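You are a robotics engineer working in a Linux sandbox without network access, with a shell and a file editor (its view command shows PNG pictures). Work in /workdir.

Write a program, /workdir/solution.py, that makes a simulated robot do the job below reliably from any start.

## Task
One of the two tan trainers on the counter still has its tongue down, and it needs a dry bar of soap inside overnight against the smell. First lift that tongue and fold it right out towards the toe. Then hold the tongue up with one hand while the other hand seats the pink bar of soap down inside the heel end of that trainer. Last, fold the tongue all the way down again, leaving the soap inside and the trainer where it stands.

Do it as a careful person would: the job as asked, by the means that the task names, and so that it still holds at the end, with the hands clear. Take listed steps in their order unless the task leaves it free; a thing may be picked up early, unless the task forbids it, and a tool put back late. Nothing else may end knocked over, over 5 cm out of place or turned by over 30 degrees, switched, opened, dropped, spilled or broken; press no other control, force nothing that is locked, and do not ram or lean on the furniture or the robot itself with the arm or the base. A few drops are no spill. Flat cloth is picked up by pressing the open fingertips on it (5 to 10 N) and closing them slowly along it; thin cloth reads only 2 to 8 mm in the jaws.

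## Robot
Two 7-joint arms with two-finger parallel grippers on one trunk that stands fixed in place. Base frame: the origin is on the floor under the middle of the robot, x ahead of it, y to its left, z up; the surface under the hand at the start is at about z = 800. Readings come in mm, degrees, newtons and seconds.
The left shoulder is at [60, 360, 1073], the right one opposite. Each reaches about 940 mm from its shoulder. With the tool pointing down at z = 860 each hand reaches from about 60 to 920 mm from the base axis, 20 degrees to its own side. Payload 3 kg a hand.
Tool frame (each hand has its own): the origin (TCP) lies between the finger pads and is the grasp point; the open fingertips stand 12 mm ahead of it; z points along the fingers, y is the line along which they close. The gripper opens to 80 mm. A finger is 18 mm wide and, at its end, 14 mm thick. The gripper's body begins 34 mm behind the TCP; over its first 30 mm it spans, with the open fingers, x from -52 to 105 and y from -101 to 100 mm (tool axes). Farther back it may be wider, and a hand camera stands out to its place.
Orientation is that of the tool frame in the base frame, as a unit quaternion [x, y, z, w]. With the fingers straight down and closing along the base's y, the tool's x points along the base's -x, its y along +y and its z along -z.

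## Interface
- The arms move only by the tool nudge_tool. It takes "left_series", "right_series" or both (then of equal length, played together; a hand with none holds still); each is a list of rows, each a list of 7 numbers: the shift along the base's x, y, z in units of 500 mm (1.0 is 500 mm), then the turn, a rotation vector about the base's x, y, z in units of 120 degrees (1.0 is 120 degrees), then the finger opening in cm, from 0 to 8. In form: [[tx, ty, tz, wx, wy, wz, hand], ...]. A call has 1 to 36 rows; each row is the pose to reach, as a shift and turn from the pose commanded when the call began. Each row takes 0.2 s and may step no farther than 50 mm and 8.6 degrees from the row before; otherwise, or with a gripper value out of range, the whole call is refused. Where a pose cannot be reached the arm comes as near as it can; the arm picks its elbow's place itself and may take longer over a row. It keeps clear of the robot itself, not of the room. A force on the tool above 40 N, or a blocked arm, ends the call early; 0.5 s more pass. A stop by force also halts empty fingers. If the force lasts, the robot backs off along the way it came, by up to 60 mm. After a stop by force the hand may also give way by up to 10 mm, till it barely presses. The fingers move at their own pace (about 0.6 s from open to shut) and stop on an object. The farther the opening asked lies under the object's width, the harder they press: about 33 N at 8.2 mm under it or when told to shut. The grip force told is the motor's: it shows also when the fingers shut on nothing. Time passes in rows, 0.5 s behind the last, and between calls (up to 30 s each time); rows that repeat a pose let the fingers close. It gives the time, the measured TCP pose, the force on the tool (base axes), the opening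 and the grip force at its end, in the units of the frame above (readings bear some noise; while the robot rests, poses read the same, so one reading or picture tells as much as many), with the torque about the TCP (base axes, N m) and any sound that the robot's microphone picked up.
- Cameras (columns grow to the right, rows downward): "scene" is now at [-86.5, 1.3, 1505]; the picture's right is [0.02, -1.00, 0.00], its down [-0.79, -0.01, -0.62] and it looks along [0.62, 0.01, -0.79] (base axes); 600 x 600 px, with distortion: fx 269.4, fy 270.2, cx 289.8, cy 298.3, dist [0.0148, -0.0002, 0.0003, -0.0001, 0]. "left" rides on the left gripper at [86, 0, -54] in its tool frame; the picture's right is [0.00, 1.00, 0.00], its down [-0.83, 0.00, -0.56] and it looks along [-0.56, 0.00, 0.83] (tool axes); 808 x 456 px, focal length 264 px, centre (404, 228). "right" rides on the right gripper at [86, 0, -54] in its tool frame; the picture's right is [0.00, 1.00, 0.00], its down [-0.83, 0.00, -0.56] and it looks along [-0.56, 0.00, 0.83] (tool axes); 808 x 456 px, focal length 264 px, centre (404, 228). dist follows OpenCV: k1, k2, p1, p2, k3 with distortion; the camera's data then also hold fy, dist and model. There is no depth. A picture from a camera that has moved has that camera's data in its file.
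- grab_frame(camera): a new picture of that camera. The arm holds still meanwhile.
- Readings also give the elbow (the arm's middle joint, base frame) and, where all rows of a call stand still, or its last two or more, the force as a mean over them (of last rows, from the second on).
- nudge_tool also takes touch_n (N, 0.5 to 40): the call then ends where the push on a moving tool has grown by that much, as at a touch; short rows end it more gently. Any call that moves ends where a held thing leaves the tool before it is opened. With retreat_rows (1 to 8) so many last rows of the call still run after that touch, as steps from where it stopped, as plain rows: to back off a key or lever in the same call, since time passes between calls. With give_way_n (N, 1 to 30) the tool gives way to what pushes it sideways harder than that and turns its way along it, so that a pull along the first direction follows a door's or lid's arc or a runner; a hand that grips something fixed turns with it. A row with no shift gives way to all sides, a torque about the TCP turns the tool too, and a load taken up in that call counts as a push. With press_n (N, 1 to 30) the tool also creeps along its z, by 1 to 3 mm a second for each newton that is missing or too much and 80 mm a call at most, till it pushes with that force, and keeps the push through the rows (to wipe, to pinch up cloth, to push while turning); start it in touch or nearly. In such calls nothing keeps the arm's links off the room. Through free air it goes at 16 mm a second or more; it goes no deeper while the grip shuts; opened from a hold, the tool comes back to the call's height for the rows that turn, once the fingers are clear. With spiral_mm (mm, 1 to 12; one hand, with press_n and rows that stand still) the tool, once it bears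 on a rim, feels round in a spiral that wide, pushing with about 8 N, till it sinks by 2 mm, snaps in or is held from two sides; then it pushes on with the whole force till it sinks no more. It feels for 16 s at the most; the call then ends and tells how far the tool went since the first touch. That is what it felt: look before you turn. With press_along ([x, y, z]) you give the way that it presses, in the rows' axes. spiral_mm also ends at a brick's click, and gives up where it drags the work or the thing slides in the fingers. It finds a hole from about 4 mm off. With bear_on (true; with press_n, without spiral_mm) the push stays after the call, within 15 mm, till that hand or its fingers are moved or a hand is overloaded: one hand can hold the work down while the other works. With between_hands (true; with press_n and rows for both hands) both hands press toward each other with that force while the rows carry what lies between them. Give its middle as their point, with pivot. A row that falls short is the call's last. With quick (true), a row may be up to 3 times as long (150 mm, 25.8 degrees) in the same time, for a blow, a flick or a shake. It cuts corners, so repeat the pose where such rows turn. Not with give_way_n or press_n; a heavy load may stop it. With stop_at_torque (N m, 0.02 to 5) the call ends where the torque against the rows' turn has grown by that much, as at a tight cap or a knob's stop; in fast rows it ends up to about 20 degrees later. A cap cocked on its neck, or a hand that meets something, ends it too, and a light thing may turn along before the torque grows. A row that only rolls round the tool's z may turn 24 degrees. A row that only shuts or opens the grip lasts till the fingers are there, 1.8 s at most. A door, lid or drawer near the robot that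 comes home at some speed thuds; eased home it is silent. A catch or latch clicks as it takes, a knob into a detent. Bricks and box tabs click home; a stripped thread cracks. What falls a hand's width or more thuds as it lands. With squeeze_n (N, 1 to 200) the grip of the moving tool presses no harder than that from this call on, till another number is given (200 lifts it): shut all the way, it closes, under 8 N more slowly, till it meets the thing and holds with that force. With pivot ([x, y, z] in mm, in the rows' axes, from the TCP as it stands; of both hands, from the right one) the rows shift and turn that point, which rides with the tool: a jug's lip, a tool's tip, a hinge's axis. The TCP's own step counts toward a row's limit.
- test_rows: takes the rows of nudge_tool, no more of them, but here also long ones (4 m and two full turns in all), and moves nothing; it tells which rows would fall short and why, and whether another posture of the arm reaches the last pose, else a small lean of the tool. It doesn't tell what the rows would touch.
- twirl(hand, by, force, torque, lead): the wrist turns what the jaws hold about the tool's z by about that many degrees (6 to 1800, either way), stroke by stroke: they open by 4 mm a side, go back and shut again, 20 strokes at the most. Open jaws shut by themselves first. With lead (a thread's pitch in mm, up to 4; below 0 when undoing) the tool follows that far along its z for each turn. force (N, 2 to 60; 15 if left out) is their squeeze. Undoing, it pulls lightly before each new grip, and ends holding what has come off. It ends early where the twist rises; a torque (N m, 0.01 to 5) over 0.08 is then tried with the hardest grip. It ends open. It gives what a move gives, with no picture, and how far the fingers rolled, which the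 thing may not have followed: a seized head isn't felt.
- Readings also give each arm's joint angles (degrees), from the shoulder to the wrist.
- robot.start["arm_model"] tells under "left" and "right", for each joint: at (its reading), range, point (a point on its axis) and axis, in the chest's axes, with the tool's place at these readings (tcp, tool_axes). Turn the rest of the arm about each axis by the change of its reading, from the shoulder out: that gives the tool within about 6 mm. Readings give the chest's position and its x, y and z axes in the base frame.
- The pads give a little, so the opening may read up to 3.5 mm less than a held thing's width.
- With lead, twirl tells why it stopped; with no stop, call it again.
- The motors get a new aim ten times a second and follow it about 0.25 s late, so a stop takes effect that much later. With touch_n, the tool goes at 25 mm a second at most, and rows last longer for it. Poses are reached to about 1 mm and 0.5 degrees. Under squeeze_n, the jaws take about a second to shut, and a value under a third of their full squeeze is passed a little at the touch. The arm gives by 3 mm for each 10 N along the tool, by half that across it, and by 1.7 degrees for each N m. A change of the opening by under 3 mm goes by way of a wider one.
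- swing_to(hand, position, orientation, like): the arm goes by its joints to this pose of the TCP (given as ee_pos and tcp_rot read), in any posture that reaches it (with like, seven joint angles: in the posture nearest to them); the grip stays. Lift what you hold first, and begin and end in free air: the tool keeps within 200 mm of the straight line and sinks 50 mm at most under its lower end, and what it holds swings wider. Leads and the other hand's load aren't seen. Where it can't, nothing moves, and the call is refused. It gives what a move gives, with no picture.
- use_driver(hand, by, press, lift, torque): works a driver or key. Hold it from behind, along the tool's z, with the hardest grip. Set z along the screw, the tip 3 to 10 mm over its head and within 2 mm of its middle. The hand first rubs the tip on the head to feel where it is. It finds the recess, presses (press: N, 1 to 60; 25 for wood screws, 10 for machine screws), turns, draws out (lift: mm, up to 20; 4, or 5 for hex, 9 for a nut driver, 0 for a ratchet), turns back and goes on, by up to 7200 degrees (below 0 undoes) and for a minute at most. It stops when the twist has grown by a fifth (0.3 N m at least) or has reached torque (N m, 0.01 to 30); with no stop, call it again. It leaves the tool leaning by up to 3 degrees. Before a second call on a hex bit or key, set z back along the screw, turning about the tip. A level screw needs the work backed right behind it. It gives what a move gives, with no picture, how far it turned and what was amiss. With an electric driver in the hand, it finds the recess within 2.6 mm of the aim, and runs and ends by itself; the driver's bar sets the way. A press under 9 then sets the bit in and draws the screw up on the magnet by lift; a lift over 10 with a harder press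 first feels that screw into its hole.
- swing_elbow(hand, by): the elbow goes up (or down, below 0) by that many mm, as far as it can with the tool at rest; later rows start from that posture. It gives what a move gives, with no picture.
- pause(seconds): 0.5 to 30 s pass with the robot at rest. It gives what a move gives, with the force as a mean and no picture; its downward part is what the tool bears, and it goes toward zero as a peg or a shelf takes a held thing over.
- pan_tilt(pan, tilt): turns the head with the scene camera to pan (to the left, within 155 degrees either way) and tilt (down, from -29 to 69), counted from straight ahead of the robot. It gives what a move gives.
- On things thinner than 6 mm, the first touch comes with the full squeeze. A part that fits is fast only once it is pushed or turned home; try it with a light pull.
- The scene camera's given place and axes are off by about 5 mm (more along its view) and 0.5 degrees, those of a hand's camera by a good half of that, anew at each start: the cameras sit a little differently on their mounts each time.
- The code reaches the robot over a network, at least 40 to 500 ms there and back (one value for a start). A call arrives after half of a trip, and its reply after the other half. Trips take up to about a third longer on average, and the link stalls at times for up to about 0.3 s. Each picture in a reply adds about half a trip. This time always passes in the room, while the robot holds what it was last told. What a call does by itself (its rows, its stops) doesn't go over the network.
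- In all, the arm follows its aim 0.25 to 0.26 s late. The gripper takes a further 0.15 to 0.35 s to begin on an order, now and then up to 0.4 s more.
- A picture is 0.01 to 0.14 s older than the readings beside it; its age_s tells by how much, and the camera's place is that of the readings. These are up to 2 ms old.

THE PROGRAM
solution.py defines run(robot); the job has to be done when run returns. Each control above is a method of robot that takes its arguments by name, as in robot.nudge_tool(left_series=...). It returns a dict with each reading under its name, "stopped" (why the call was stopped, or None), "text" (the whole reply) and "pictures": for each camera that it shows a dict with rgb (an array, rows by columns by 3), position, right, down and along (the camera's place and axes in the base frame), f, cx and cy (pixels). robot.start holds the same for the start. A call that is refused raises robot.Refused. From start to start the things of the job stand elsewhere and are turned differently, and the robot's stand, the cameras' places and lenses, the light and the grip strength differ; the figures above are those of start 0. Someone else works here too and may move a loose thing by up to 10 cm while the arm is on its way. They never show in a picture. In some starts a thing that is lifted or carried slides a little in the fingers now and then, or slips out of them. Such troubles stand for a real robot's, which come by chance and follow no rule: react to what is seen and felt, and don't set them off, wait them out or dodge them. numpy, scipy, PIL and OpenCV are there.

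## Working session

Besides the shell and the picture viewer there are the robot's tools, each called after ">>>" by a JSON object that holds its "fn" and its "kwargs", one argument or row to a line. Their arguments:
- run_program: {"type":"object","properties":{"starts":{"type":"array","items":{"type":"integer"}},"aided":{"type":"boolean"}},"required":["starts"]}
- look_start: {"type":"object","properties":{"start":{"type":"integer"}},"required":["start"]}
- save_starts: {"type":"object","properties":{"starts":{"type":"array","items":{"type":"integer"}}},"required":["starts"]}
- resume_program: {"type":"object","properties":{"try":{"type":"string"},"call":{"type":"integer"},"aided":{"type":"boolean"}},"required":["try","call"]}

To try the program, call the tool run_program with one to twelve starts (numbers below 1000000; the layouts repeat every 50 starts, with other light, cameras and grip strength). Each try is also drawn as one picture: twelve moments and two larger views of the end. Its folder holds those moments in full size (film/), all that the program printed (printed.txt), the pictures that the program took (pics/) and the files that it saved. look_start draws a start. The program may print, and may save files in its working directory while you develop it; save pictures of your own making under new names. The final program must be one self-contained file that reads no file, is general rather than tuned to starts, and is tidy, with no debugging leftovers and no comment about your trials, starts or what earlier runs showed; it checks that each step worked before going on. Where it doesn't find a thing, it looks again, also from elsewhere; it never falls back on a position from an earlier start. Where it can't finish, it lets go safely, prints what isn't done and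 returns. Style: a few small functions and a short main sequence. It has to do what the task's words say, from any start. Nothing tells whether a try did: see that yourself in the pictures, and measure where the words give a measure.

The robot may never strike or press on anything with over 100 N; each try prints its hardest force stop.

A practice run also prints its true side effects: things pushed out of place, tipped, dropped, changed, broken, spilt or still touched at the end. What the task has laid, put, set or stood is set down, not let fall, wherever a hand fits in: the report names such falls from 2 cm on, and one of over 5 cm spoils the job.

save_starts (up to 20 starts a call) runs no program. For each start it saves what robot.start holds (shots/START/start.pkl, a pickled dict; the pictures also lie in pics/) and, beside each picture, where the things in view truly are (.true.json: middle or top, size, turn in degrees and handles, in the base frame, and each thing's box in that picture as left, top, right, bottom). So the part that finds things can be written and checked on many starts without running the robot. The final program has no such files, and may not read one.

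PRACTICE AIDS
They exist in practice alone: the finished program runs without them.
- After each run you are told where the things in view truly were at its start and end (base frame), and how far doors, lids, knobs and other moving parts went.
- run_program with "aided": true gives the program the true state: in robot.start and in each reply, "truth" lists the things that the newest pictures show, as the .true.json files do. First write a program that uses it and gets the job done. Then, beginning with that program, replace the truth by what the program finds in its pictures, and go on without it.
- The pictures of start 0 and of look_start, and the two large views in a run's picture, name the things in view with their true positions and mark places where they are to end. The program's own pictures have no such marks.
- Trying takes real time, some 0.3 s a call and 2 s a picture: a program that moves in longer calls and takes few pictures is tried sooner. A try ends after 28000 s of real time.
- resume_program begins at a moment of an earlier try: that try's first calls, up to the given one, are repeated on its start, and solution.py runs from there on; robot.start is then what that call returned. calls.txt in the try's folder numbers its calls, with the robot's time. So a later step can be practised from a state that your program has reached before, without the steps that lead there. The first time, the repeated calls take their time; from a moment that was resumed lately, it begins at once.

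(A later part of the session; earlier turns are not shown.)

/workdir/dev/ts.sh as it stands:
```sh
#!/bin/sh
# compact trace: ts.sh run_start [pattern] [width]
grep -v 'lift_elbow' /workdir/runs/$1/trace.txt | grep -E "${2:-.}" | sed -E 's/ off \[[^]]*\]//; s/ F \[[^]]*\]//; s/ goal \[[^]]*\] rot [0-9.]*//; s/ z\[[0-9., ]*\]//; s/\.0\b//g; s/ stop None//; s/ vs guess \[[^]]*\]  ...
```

>>> {"fn": "run_program", "kwargs": {
  "starts": [81,54,50,99,60,55],
  "aided": true
}}

```text
start 81: the program ran to its end; ended at 209 s after 109 calls; force stops 0; side effects: soap bar tipped; shoe right tongue is still touched; soap bar is still touched; picture: runs/060_start81/film.png
truly, at the start (base frame, mm): right shoe tongue middle [702.0, 14.0, 904.0], turned to -0.0 degrees (shut 0.0, open 160.0); bar of soap middle [458.0, -180.0, 815.0], turned -100.0 degrees; inside of the right trainer top [695.0, 11.0, 836.0], turned 8.0 degrees; shoelace middle [633.0, -241.0, 802.0]; tile cleaner bottle trigger middle [897.0, -356.0, 1025.0], turned to -0.0 degrees (shut 0.0, open 20.0); shoelace middle [632.0, -386.0, 802.0]; dial middle [770.0, -400.0, 848.0], turned to 0.0 degrees (shut 0.0, open 355.0); sponge middle [800.0, -315.0, 816.0]; right tan trainer middle [694.0, 13.0, 861.0], turned 8.0 degrees; kitchen timer middle [770.0, -400.0, 817.0], turned -100.0 degrees; toothbrush middle [738.0, 288.0, 863.0], turned 51.0 degrees; left tan trainer middle [711.0, 142.0, 861.0], turned 10.0 degrees; tile cleaner bottle middle [910.0, -390.0, 935.0], turned -70.0 degrees; left shoe tongue middle [836.0, 164.0, 892.0], turned to 159.7 degrees (shut 0.0, open 160.0); yellow-green cloth middle [882.0, -158.0, 806.0]; clear plastic box middle [747.0, 286.0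, 830.0], turned -78.0 degrees
truly, at the end (base frame, mm): right shoe tongue middle [822.0, 31.0, 901.0], turned to 151.7 degrees (shut 0.0, open 160.0); inside of the right trainer top [697.0, 12.0, 836.0], turned 8.0 degrees; right tan trainer middle [696.0, 14.0, 861.0], turned 8.0 degrees; soft white brush middle [882.0, 22.0, 818.0], turned -122.0 degrees; shoe soap bottle middle [954.0, 76.0, 916.0], turned -140.0 degrees; left shoe tongue middle [836.0, 164.0, 892.0], turned to 159.7 degrees (shut 0.0, open 160.0); left tan trainer middle [711.0, 142.0, 861.0], turned 10.0 degrees; horsehair brush middle [964.0, 173.0, 819.0], turned -137.0 degrees; big water bottle middle [1042.0, 117.0, 961.0], turned -125.0 degrees; yellow-green cloth middle [882.0, -158.0, 806.0]; shoelace middle [633.0, -241.0, 802.0]; stiff black brush middle [1040.0, -125.0, 821.0], turned -87.0 degrees; white brush tray middle [1018.0, -145.0, 823.0], turned 0.0 degrees; toothbrush middle [738.0, 288.0, 863.0], turned 51.0 degrees; clear plastic box middle [747.0, 286.0, 830.0], turned -78.0 degrees; bottle cap middle [1042.0, 117.0, 1118.0], turned -125.0 degrees
truly, parts that move: right shoe tongue turns from 0 (shut) to 160 (open) degrees: -0 at the start, -0 to 157.8 on the way, 151.7 at the end; tile cleaner bottle trigger turns from 0 (shut) to 20 (open) degrees: -0 at the start, -0 to -0 on the way, -0 at the end; dial turns from 0 (shut) to 355 (open) degrees: 0 at the start, 0 to 0 on the way, 0 at the end; left shoe tongue turns from 0 (shut) to 160 (open) degrees: 159.7 at the start, 159.7 to 159.7 on the way, 159.7 at the end; dryer door turns from 0 (shut) to 115 (open) degrees: 0 at the start, 0 to 0 on the way, 0 at the end

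start 54: the program ran to its end; ended at 193 s after 109 calls; force stops 0; side effects: soap bar tipped; shoe right tongue is still touched; soap bar is still touched; bar of soap was let fall 2 cm into its place; picture: runs/060_start54/film.png
truly, at the start (base frame, mm): right shoe tongue middle [602.0, 114.0, 904.0], turned to -0.0 degrees (shut 0.0, open 160.0); bar of soap middle [334.0, -31.0, 815.0], turned -32.0 degrees; inside of the right trainer top [595.0, 111.0, 836.0], turned 8.0 degrees; tile cleaner bottle trigger middle [797.0, -256.0, 1025.0], turned to -0.0 degrees (shut 0.0, open 20.0); shoelace middle [533.0, -141.0, 802.0]; dial middle [670.0, -300.0, 848.0], turned to 0.0 degrees (shut 0.0, open 355.0); toothbrush middle [638.0, 388.0, 863.0], turned 51.0 degrees; sponge middle [700.0, -215.0, 816.0]; left shoe tongue middle [736.0, 264.0, 892.0], turned to 159.7 degrees (shut 0.0, open 160.0); tile cleaner bottle middle [810.0, -290.0, 935.0], turned -70.0 degrees; spray switch middle [749.0, 687.0, 1125.0], turned to -0.0 degrees (shut 0.0, open 22.0); kitchen timer middle [670.0, -300.0, 817.0], turned -100.0 degrees; bottle cap middle [854.0, 176.0, 1028.0], turned -140.0 degrees; shoelace middle [532.0, -286.0, 802.0]; left tan trainer middle [611.0, 242.0, 861.0], turned 10.0 degrees; clear plastic box middle [647.0, 386.0, 830.0], turned -78.0 degrees
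truly, at the end (base frame, mm): right shoe tongue middle [719.0, 133.0, 902.0], turned to 150.8 degrees (shut 0.0, open 160.0); inside of the right trainer top [595.0, 112.0, 836.0], turned 8.0 degrees; right tan trainer middle [594.0, 114.0, 861.0], turned 8.0 degrees; soft white brush middle [782.0, 122.0, 818.0], turned -122.0 degrees; shoe soap bottle middle [854.0, 176.0, 916.0], turned -140.0 degrees; left shoe tongue middle [736.0, 264.0, 892.0], turned to 159.7 degrees (shut 0.0, open 160.0); left tan trainer middle [611.0, 242.0, 861.0], turned 10.0 degrees; horsehair brush middle [864.0, 273.0, 819.0], turned -137.0 degrees; big water bottle middle [942.0, 217.0, 961.0], turned -125.0 degrees; yellow-green cloth middle [782.0, -58.0, 806.0]; shoelace middle [533.0, -141.0, 802.0]; stiff black brush middle [940.0, -25.0, 821.0], turned -87.0 degrees; white brush tray middle [918.0, -45.0, 823.0], turned 0.0 degrees; toothbrush middle [638.0, 388.0, 863.0], turned 51.0 degrees; clear plastic box middle [647.0, 386.0, 830.0], turned -78.0 degrees; clear lid middle [646.0, 391.0, 802.0], turned -78.0 degrees
truly, parts that move: right shoe tongue turns from 0 (shut) to 160 (open) degrees: -0 at the start, -0 to 159.4 on the way, 150.8 at the end; tile cleaner bottle trigger turns from 0 (shut) to 20 (open) degrees: -0 at the start, -0 to -0 on the way, -0 at the end; dial turns from 0 (shut) to 355 (open) degrees: 0 at the start, 0 to 0 on the way, 0 at the end; left shoe tongue turns from 0 (shut) to 160 (open) degrees: 159.7 at the start, 159.7 to 159.7 on the way, 159.7 at the end; spray switch turns from 0 (shut) to 22 (open) degrees: -0 at the start, -0 to -0 on the way, -0 at the end; dryer door turns from 0 (shut) to 115 (open) degrees: 0 at the start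, 0 to 0 on the way, 0 at the end; dryer heat knob turns from 0 (shut) to 90 (open) degrees: 0 at the start, 0 to 0 on the way, 0 at the end

start 50: the program ran to its end; ended at 204 s after 109 calls; force stops 0; side effects: soap bar tipped; shoe right tongue is still touched; soap bar is still touched; picture: runs/060_start50/film.png
truly, at the start (base frame, mm): right shoe tongue middle [652.0, 64.0, 904.0], turned to -0.0 degrees (shut 0.0, open 160.0); bar of soap middle [370.0, -86.0, 815.0], turned -7.0 degrees; inside of the right trainer top [645.0, 61.0, 836.0], turned 8.0 degrees; tile cleaner bottle trigger middle [847.0, -306.0, 1025.0], turned to -0.0 degrees (shut 0.0, open 20.0); toothbrush middle [688.0, 338.0, 863.0], turned 51.0 degrees; left tan trainer middle [661.0, 192.0, 861.0], turned 10.0 degrees; shoelace middle [583.0, -191.0, 802.0]; dial middle [720.0, -350.0, 848.0], turned to 0.0 degrees (shut 0.0, open 355.0); clear plastic box middle [697.0, 336.0, 830.0], turned -78.0 degrees; shoelace middle [582.0, -336.0, 802.0]; left shoe tongue middle [786.0, 214.0, 892.0], turned to 159.7 degrees (shut 0.0, open 160.0); sponge middle [750.0, -265.0, 816.0]; clear lid middle [696.0, 341.0, 802.0], turned -78.0 degrees; kitchen timer middle [720.0, -350.0, 817.0], turned -100.0 degrees; right tan trainer middle [644.0, 63.0, 861.0], turned 8.0 degrees; tile cleaner bottle middle [860.0, -340.0, 935.0], turned -70.0 degrees
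truly, at the end (base frame, mm): right shoe tongue middle [770.0, 80.0, 901.0], turned to 151.5 degrees (shut 0.0, open 160.0); inside of the right trainer top [646.0, 61.0, 836.0], turned 7.0 degrees; right tan trainer middle [645.0, 63.0, 861.0], turned 7.0 degrees; soft white brush middle [832.0, 72.0, 818.0], turned -122.0 degrees; shoe soap bottle middle [904.0, 126.0, 916.0], turned -140.0 degrees; left shoe tongue middle [786.0, 214.0, 892.0], turned to 159.7 degrees (shut 0.0, open 160.0); left tan trainer middle [661.0, 192.0, 861.0], turned 10.0 degrees; horsehair brush middle [914.0, 223.0, 819.0], turned -137.0 degrees; big water bottle middle [992.0, 167.0, 961.0], turned -125.0 degrees; yellow-green cloth middle [832.0, -108.0, 806.0]; shoelace middle [583.0, -191.0, 802.0]; stiff black brush middle [990.0, -75.0, 821.0], turned -87.0 degrees; white brush tray middle [968.0, -95.0, 823.0], turned 0.0 degrees; toothbrush middle [688.0, 338.0, 863.0], turned 51.0 degrees; clear plastic box middle [697.0, 336.0, 830.0], turned -78.0 degrees; clear lid middle [696.0, 341.0, 802.0], turned -78.0 degrees
truly, parts that move: right shoe tongue turns from 0 (shut) to 160 (open) degrees: -0 at the start, -0 to 160 on the way, 151.5 at the end; tile cleaner bottle trigger turns from 0 (shut) to 20 (open) degrees: -0 at the start, -0 to -0 on the way, -0 at the end; dial turns from 0 (shut) to 355 (open) degrees: 0 at the start, 0 to 0 on the way, 0 at the end; left shoe tongue turns from 0 (shut) to 160 (open) degrees: 159.7 at the start, 159.7 to 159.7 on the way, 159.7 at the end; dryer door turns from 0 (shut) to 115 (open) degrees: 0 at the start, 0 to 0 on the way, 0 at the end

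start 99: the program ran to its end; ended at 191 s after 107 calls; force stops 0; side effects: soap bar tipped; shoe right tongue is still touched; soap bar is still touched; picture: runs/060_start99/film.png
truly, at the start (base frame, mm): right shoe tongue middle [541.0, 24.0, 904.0], turned to -0.0 degrees (shut 0.0, open 160.0); bar of soap middle [399.0, -162.0, 815.0], turned 88.0 degrees; inside of the right trainer top [534.0, 21.0, 836.0], turned 4.0 degrees; tile cleaner bottle trigger middle [847.0, -306.0, 1025.0], turned to -0.0 degrees (shut 0.0, open 20.0); left tan trainer middle [661.0, 192.0, 861.0], turned 10.0 degrees; right tan trainer middle [533.0, 23.0, 861.0], turned 4.0 degrees; toothbrush middle [688.0, 338.0, 863.0], turned 51.0 degrees; shoelace middle [583.0, -191.0, 802.0]; dial middle [720.0, -350.0, 848.0], turned to 0.0 degrees (shut 0.0, open 355.0); shoelace middle [582.0, -336.0, 802.0]; left shoe tongue middle [786.0, 214.0, 892.0], turned to 159.7 degrees (shut 0.0, open 160.0); clear plastic box middle [697.0, 336.0, 830.0], turned -78.0 degrees; dryer door middle [596.0, -606.0, 1022.0], turned to 0.0 degrees (shut 0.0, open 115.0); sponge middle [750.0, -265.0, 816.0]; kitchen timer middle [720.0, -350.0, 817.0], turned -100.0 degrees; clear lid middle [696.0, 341.0, 802.0], turned -78.0 degrees
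truly, at the end (base frame, mm): right shoe tongue middle [660.0, 34.0, 901.0], turned to 151.5 degrees (shut 0.0, open 160.0); bar of soap middle [454.0, 17.0, 851.0], turned 9.0 degrees; inside of the right trainer top [534.0, 22.0, 836.0], turned 4.0 degrees; right tan trainer middle [534.0, 24.0, 861.0], turned 4.0 degrees; soft white brush middle [832.0, 72.0, 818.0], turned -122.0 degrees; left tan trainer middle [661.0, 192.0, 861.0], turned 10.0 degrees; left shoe tongue middle [786.0, 214.0, 892.0], turned to 159.7 degrees (shut 0.0, open 160.0); yellow-green cloth middle [832.0, -108.0, 806.0]; shoe soap bottle middle [904.0, 126.0, 916.0], turned -140.0 degrees; shoelace middle [583.0, -191.0, 802.0]; horsehair brush middle [914.0, 223.0, 819.0], turned -137.0 degrees; toothbrush middle [688.0, 338.0, 863.0], turned 51.0 degrees; clear plastic box middle [697.0, 336.0, 830.0], turned -78.0 degrees; sponge middle [750.0, -265.0, 816.0]; clear lid middle [696.0, 341.0, 802.0], turned -78.0 degrees; white brush tray middle [968.0, -95.0, 823.0], turned 0.0 degrees
truly, parts that move: right shoe tongue turns from 0 (shut) to 160 (open) degrees: -0 at the start, -0 to 158.7 on the way, 151.5 at the end; tile cleaner bottle trigger turns from 0 (shut) to 20 (open) degrees: -0 at the start, -0 to -0 on the way, -0 at the end; dial turns from 0 (shut) to 355 (open) degrees: 0 at the start, 0 to 0 on the way, 0 at the end; left shoe tongue turns from 0 (shut) to 160 (open) degrees: 159.7 at the start, 159.7 to 159.7 on the way, 159.7 at the end; dryer door turns from 0 (shut) to 115 (open) degrees: 0 at the start, 0 to 0 on the way, 0 at the end

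start 60: the program ran to its end; ended at 184 s after 109 calls; force stops 0; side effects: soap bar tipped; shoe right tongue is still touched; picture: runs/060_start60/film.png
truly, at the start (base frame, mm): right shoe tongue middle [702.0, 114.0, 904.0], turned to -0.0 degrees (shut 0.0, open 160.0); bar of soap middle [496.0, -124.0, 815.0], turned -127.0 degrees; inside of the right trainer top [695.0, 111.0, 836.0], turned 8.0 degrees; left tan trainer middle [711.0, 242.0, 861.0], turned 10.0 degrees; shoelace middle [633.0, -141.0, 802.0]; toothbrush middle [738.0, 388.0, 863.0], turned 51.0 degrees; shoelace middle [632.0, -286.0, 802.0]; right tan trainer middle [694.0, 113.0, 861.0], turned 8.0 degrees; left shoe tongue middle [836.0, 264.0, 892.0], turned to 159.7 degrees (shut 0.0, open 160.0); clear plastic box middle [747.0, 386.0, 830.0], turned -78.0 degrees; clear lid middle [746.0, 391.0, 802.0], turned -78.0 degrees; dial middle [770.0, -300.0, 848.0], turned to 0.0 degrees (shut 0.0, open 355.0); tile cleaner bottle trigger middle [897.0, -256.0, 1025.0], turned to -0.0 degrees (shut 0.0, open 20.0); bottle cap middle [954.0, 176.0, 1028.0], turned -140.0 degrees; dryer door middle [646.0, -556.0, 1022.0], turned to 0.0 degrees (shut 0.0, open 115.0); kitchen timer middle [770.0, -300.0, 817.0], turned -100.0 degrees
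truly, at the end (base frame, mm): right shoe tongue middle [821.0, 129.0, 903.0], turned to 149.8 degrees (shut 0.0, open 160.0); inside of the right trainer top [697.0, 109.0, 836.0], turned 8.0 degrees; right tan trainer middle [696.0, 111.0, 861.0], turned 8.0 degrees; soft white brush middle [882.0, 122.0, 818.0], turned -122.0 degrees; shoe soap bottle middle [954.0, 176.0, 916.0], turned -140.0 degrees; left shoe tongue middle [836.0, 264.0, 892.0], turned to 159.7 degrees (shut 0.0, open 160.0); left tan trainer middle [711.0, 242.0, 861.0], turned 10.0 degrees; horsehair brush middle [964.0, 273.0, 819.0], turned -137.0 degrees; big water bottle middle [1042.0, 217.0, 961.0], turned -125.0 degrees; yellow-green cloth middle [882.0, -58.0, 806.0]; shoelace middle [633.0, -141.0, 802.0]; stiff black brush middle [1040.0, -25.0, 821.0], turned -87.0 degrees; white brush tray middle [1018.0, -45.0, 823.0], turned 0.0 degrees; toothbrush middle [738.0, 388.0, 863.0], turned 51.0 degrees; clear plastic box middle [747.0, 386.0, 830.0], turned -78.0 degrees; clear lid middle [746.0, 391.0, 802.0], turned -78.0 degrees
truly, parts that move: right shoe tongue turns from 0 (shut) to 160 (open) degrees: -0 at the start, -0 to 157.4 on the way, 149.8 at the end; left shoe tongue turns from 0 (shut) to 160 (open) degrees: 159.7 at the start, 159.7 to 159.7 on the way, 159.7 at the end; dial turns from 0 (shut) to 355 (open) degrees: 0 at the start, 0 to 0 on the way, 0 at the end; tile cleaner bottle trigger turns from 0 (shut) to 20 (open) degrees: -0 at the start, -0 to -0 on the way, -0 at the end; dryer door turns from 0 (shut) to 115 (open) degrees: 0 at the start, 0 to 0 on the way, 0 at the end

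start 55: the program ran to its end; ended at 185 s after 109 calls; force stops 0; side effects: soap bar tipped; shoe right tongue is still touched; soap bar is still touched; picture: runs/060_start55/film.png
truly, at the start (base frame, mm): right shoe tongue middle [652.0, 14.0, 904.0], turned to -0.0 degrees (shut 0.0, open 160.0); bar of soap middle [377.0, -180.0, 815.0], turned -62.0 degrees; inside of the right trainer top [645.0, 11.0, 836.0], turned 8.0 degrees; toothbrush middle [688.0, 288.0, 863.0], turned 51.0 degrees; left shoe tongue middle [786.0, 164.0, 892.0], turned to 159.7 degrees (shut 0.0, open 160.0); shoelace middle [583.0, -241.0, 802.0]; bottle cap middle [904.0, 76.0, 1028.0], turned -140.0 degrees; clear plastic box middle [697.0, 286.0, 830.0], turned -78.0 degrees; left tan trainer middle [661.0, 142.0, 861.0], turned 10.0 degrees; spray switch middle [799.0, 587.0, 1125.0], turned to -0.0 degrees (shut 0.0, open 22.0); bottle cap middle [992.0, 117.0, 1118.0], turned -125.0 degrees; shoelace middle [582.0, -386.0, 802.0]; spray head middle [819.0, 583.0, 1105.0], turned to 0.0 degrees (shut -25.0, open 30.0); clear lid middle [696.0, 291.0, 802.0], turned -78.0 degrees; tile cleaner bottle trigger middle [847.0, -356.0, 1025.0], turned to -0.0 degrees (shut 0.0, open 20.0); right tan trainer middle [644.0, 13.0, 861.0], turned 8.0 degrees
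truly, at the end (base frame, mm): right shoe tongue middle [767.0, 32.0, 901.0], turned to 151.4 degrees (shut 0.0, open 160.0); inside of the right trainer top [643.0, 9.0, 836.0], turned 9.0 degrees; right tan trainer middle [642.0, 11.0, 861.0], turned 9.0 degrees; soft white brush middle [832.0, 22.0, 818.0], turned -122.0 degrees; shoe soap bottle middle [904.0, 76.0, 916.0], turned -140.0 degrees; left shoe tongue middle [786.0, 164.0, 892.0], turned to 159.7 degrees (shut 0.0, open 160.0); left tan trainer middle [661.0, 142.0, 861.0], turned 10.0 degrees; horsehair brush middle [914.0, 173.0, 819.0], turned -137.0 degrees; big water bottle middle [992.0, 117.0, 961.0], turned -125.0 degrees; yellow-green cloth middle [832.0, -158.0, 806.0]; shoelace middle [583.0, -241.0, 802.0]; stiff black brush middle [990.0, -125.0, 821.0], turned -87.0 degrees; white brush tray middle [968.0, -145.0, 823.0], turned 0.0 degrees; toothbrush middle [688.0, 288.0, 863.0], turned 51.0 degrees; clear plastic box middle [697.0, 286.0, 830.0], turned -78.0 degrees; clear lid middle [696.0, 291.0, 802.0], turned -78.0 degrees
truly, parts that move: right shoe tongue turns from 0 (shut) to 160 (open) degrees: -0 at the start, -0 to 158.2 on the way, 151.4 at the end; left shoe tongue turns from 0 (shut) to 160 (open) degrees: 159.7 at the start, 159.7 to 159.7 on the way, 159.7 at the end; spray switch turns from 0 (shut) to 22 (open) degrees: -0 at the start, -0 to -0 on the way, -0 at the end; spray head turns from -25 (shut) to 30 (open) degrees: 0 at the start, 0 to 0 on the way, 0 at the end; tile cleaner bottle trigger turns from 0 (shut) to 20 (open) degrees: -0 at the start, -0 to -0 on the way, -0 at the end; dial turns from 0 (shut) to 355 (open) degrees: 0 at the start,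 0 to 0 on the way, 0 at the end; dryer door turns from 0 (shut) to 115 (open) degrees: 0 at the start, 0 to 0 on the way, 0 at the end
```

```bash
cd /workdir && for s in 81 54 50 99 60 55; do echo == $s; dev/ts.sh 060_start$s 'go right|lower_soap|lay_flat|FAILED|STOP' 125 | head -9; done
```

```text
== 81
 153 lower_soap done | soap [-149,-4,864] y-170 t95 tongue 151 [-1,-0]
 178 go right True at [-139,14,898] w 3 | soap [-146,5,859] y-164 t146 tongue 151 [-0,-0]
 196 go right True at [-144,-0,880] w 2 | soap [-146,-1,851] y-165 t175 tongue 151 [-1,-0]
 208 lay_flat done | soap [-146,-1,851] y-165 t175 tongue 151 [-1,-0]
== 54
 143 lower_soap done | soap [-144,-5,864] y10 t84 tongue 151 [-2,-0]
 167 go right True at [-139,15,896] w 3 | soap [-139,7,857] y14 t141 tongue 150 [-0,0]
 181 go right True at [-145,-0,879] w 3 | soap [-136,4,850] y13 t168 tongue 150 [-0,0]
 193 lay_flat done | soap [-137,3,850] y13 t168 tongue 150 [-0,0]
== 50
 150 lower_soap done | soap [-144,-5,864] y9 t84 tongue 151 [-2,0]
 174 go right True at [-139,14,899] w 4 | soap [-138,6,858] y13 t137 tongue 151 [-1,0]
 192 go right True at [-144,-0,879] w 4 | soap [-139,2,850] y11 t168 tongue 151 [-1,0]
 204 lay_flat done | soap [-139,2,850] y11 t168 tongue 151 [-1,0]
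== 99
 143 lower_soap done | soap [-144,-4,864] y6 t84 tongue 151 [-0,0]
 165 go right True at [-140,14,900] w 3 | soap [-140,6,858] y11 t137 tongue 151 [0,0]
 179 go right True at [-146,-0,880] w 3 | soap [-144,-0,851] y9 t167 tongue 151 [0,1]
 190 lay_flat done | soap [-145,-1,851] y9 t168 tongue 151 [0,1]
== 60
 138 lower_soap done | soap [-144,-3,864] y-169 t95 tongue 149 [-0,-1]
 159 go right True at [-140,14,898] w 2 | soap [-140,6,858] y-166 t147 tongue 149 [-0,-1]
 173 go right True at [-145,0,880] w 2 | soap [-145,-2,851] y-166 t175 tongue 149 [-0,-1]
 184 lay_flat done | soap [-145,-2,851] y-166 t175 tongue 149 [-0,-1]
== 55
 136 lower_soap done | soap [-146,-4,864] y13 t84 tongue 151 [-1,-0]
 158 go right True at [-140,14,900] w 4 | soap [-141,7,858] y16 t138 tongue 151 [-1,-0]
 174 go right True at [-143,-0,880] w 3 | soap [-142,-2,850] y15 t168 tongue 151 [-1,-0]
 185 lay_flat done | soap [-142,-1,851] y16 t168 tongue 151 [-1,-0]
```

```bash
cd /workdir; python - <<'E'
import glob,re
for f in sorted(glob.glob('runs/0[456]*/trace.txt')):
    if int(f[5:8])<44: continue
    L=open(f).read().split('\n')
    for i,l in enumerate(L):
        if 'lower_soap done' in l:
            p=[x for x in L[max(0,i-4):i] if 'feel right' in x][-1]
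            m=re.search(r'at \[([^]]*)\].*F \[([^]]*)\].*soap \[([^]]*)\].* z\[([^]]*)\]',p)
            if m: print(f[5:-10].replace('_start','/'),'tcp',m.group(1).split(',')[0],m.group(1).split(',')[2],'c',m.group(3).split(',')[2],'lo',m.group(4).split(',')[0],end=' | ')
E
echo; grep -B4 "lower_soap done" runs/060_start54/trace.txt | cut -c1-230
```

```text
044/54 tcp -140.1  889.3 c  877.0 lo 836.0 | 044/55 tcp -140.9  891.5 c  877.0 lo 835.0 | 044/56 tcp -141.5  890.5 c  877.0 lo 835.0 | 044/57 tcp -141.9  887.4 c  873.0 lo 834.0 | 044/59 tcp -140.0  890.9 c  874.0 lo 835.0 | 044/61 tcp -142.0  890.0 c  872.0 lo 830.0 | 044/62 tcp -139.3  891.1 c  877.0 lo 837.0 | 044/63 tcp -141.7  890.7 c  877.0 lo 835.0 | 044/64 tcp -141.5  888.0 c  870.0 lo 831.0 | 044/65 tcp -142.3  890.8 c  877.0 lo 838.0 | 045/66 tcp -140.2  891.2 c  877.0 lo 837.0 | 045/68 tcp -140.4  887.0 c  873.0 lo 833.0 | 045/69 tcp -141.1  890.8 c  876.0 lo 836.0 | 045/70 tcp -140.2  888.9 c  874.0 lo 834.0 | 046/71 tcp -138.9  891.7 c  878.0 lo 836.0 | 046/72 tcp -142.1  889.6 c  876.0 lo 837.0 | 052/202 tcp -138.5  887.4 c  875.0 lo 834.0 | 052/208 tcp -140.8  890.4 c  876.0 lo 836.0 | 052/223 tcp -140.5  890.7 c  872.0 lo 833.0 | 052/242 tcp -142.9  892.5 c  878.0 lo 838.0 | 057/526 tcp -137.7  890.0 c  879.0 lo 837.0 | 057/528 tcp -140.2  888.6 c  873.0 lo 833.0 | 057/576 tcp -140.0  887.2 c  873.0 lo 831.0 | 058/54 tcp -140.7  888.2 c  875.0 lo 834.0 | 058/73 tcp -139.4  891.3 c  877.0 lo 837.0 | 058/81 tcp -142.7  890.0 c  877.0 lo 838.0 | 058/99 tcp -140.7  889.8 c  876.0 lo 834.0 | 060/50 tcp -140.3  886.2 c  872.0 lo 832.0 | 060/54 tcp -139.5  885.6 c  872.0 lo 832.0 | 060/55 tcp -141.4  886.2 c  871.0 lo 832.0 | 060/60 tcp -142.2  885.5 c  871.0 lo 831.0 | 060/81 tcp -141.4  886.3 c  873.0 lo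 833.0 | 060/99 tcp -141.1  885.9 c  873.0 lo 833.0 | 
  117 LEFTW 65.5 F [ 0.8 -0.2  0. ] after right to [-150.4, -120.9, 974.4] ['step'] | soap [-153.7, -116.3, 961.0] y16 t64 z[922.0, 1000.0] tongue 150.9 [-1.0, -0.5]
  117 fit_soap [-151.0, -116.2, 956.9] yaw 16 misfit 1.8 vs guess [ 1.8  2.2 -0.9] [ 2.9 -0.8  5.2] | soap [-153.7, -116.3, 961.0] y16 t64 z[922.0, 1000.0] tongue 150.9 [-1.0, -0.5]
  124 feel right True at [-141.4, -2.0, 949.6] off [-0.9 -0.7 -0.4] F [ 0.4 -0.3 -0.4] w 27.9 | soap [-146.0, -2.1, 936.0] y12 t84 z[896.0, 976.0] tongue 151.0 [-1.0, -0.5]
  135 feel right False at [-139.5, -4.0, 885.6] off [0.9 0.2 9.6] F [ 1.7 -1.6  0.2] w 27.9 | soap [-143.3, -4.6, 872.0] y12 t84 z[832.0, 912.0] tongue 151.0 [-1.0, -0.5]
  143 lower_soap done | soap [-144.5, -5.4, 864.0] y10 t84 z[831.0, 897.0] tongue 151.0 [-2.0, -0.4]
```

```bash
cd /workdir; cat build.sh; ./build.sh; wc solution.py; awk 'length>120' solution.py | wc -l; grep -n -i "truth\|debug\|open(\|imwrite\|np.save\|pickle" solution.py
```

```text
#!/bin/sh
# build.sh [debug]
cd /workdir; cat src/*.py > solution.py; [ "$1" = debug ] && cat dev/debug.py >> solution.py; python -m py_compile solution.py && echo built
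built
  838  4219 35275 solution.py
0
```

```bash
cd /workdir && diff -r dev/src_054 src
```

```text
diff -r dev/src_054/c_hand.py src/c_hand.py
91c91
<             raise Failed(f'the {self.side} hand has lost its grip')
---
>             raise Failed(f'the {self.side} hand has lost its grip on the {thing.split()[0]}')
diff -r dev/src_054/e_soap.py src/e_soap.py
122c122
< def in_collar(shoe, u, z, aside=0):
---
> def in_collar(shoe, u, z, aside=0, roll=7):
124c124
<     return shoe * tool(u, COLLAR.place[1] + aside + .12 * (904 - z), z, tilt=17, roll=7)
---
>     return shoe * tool(u, COLLAR.place[1] + aside + np.radians(roll) * (904 - z), z, tilt=17, roll=roll)
131,132c131,133
< def lower_soap(right, shoe):
<     """Stands the soap on edge on the footbed and lets go of it there."""
---
> def lower_soap(left, right, shoe, side):
>     """Stands the soap on edge on that side of the footbed and lets go of it, as long as the tongue is held."""
>     roll = 7 if side > 0 else -2
142,143c143,144
<         right.feel(in_collar(shoe, u, 950))
<         right.feel(in_collar(shoe, u, 876))
---
>         right.feel(in_collar(shoe, u, 950, roll=roll))
>         right.feel(in_collar(shoe, u, 876, roll=roll))
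144a146
>         left.check('tongue')
147c149
<             right.move(in_collar(shoe, u, 925), step=10)
---
>             right.move(in_collar(shoe, u, 925, roll=roll), step=10)
149c151
<         right.move(in_collar(shoe, u, 950), over_rim(shoe, u, -8), step=10)
---
>         right.move(in_collar(shoe, u, 950, roll=roll), over_rim(shoe, u, -8), step=10)
227c229
<         lower_soap(right, shoe)
---
>         lower_soap(left, right, shoe, side)
```

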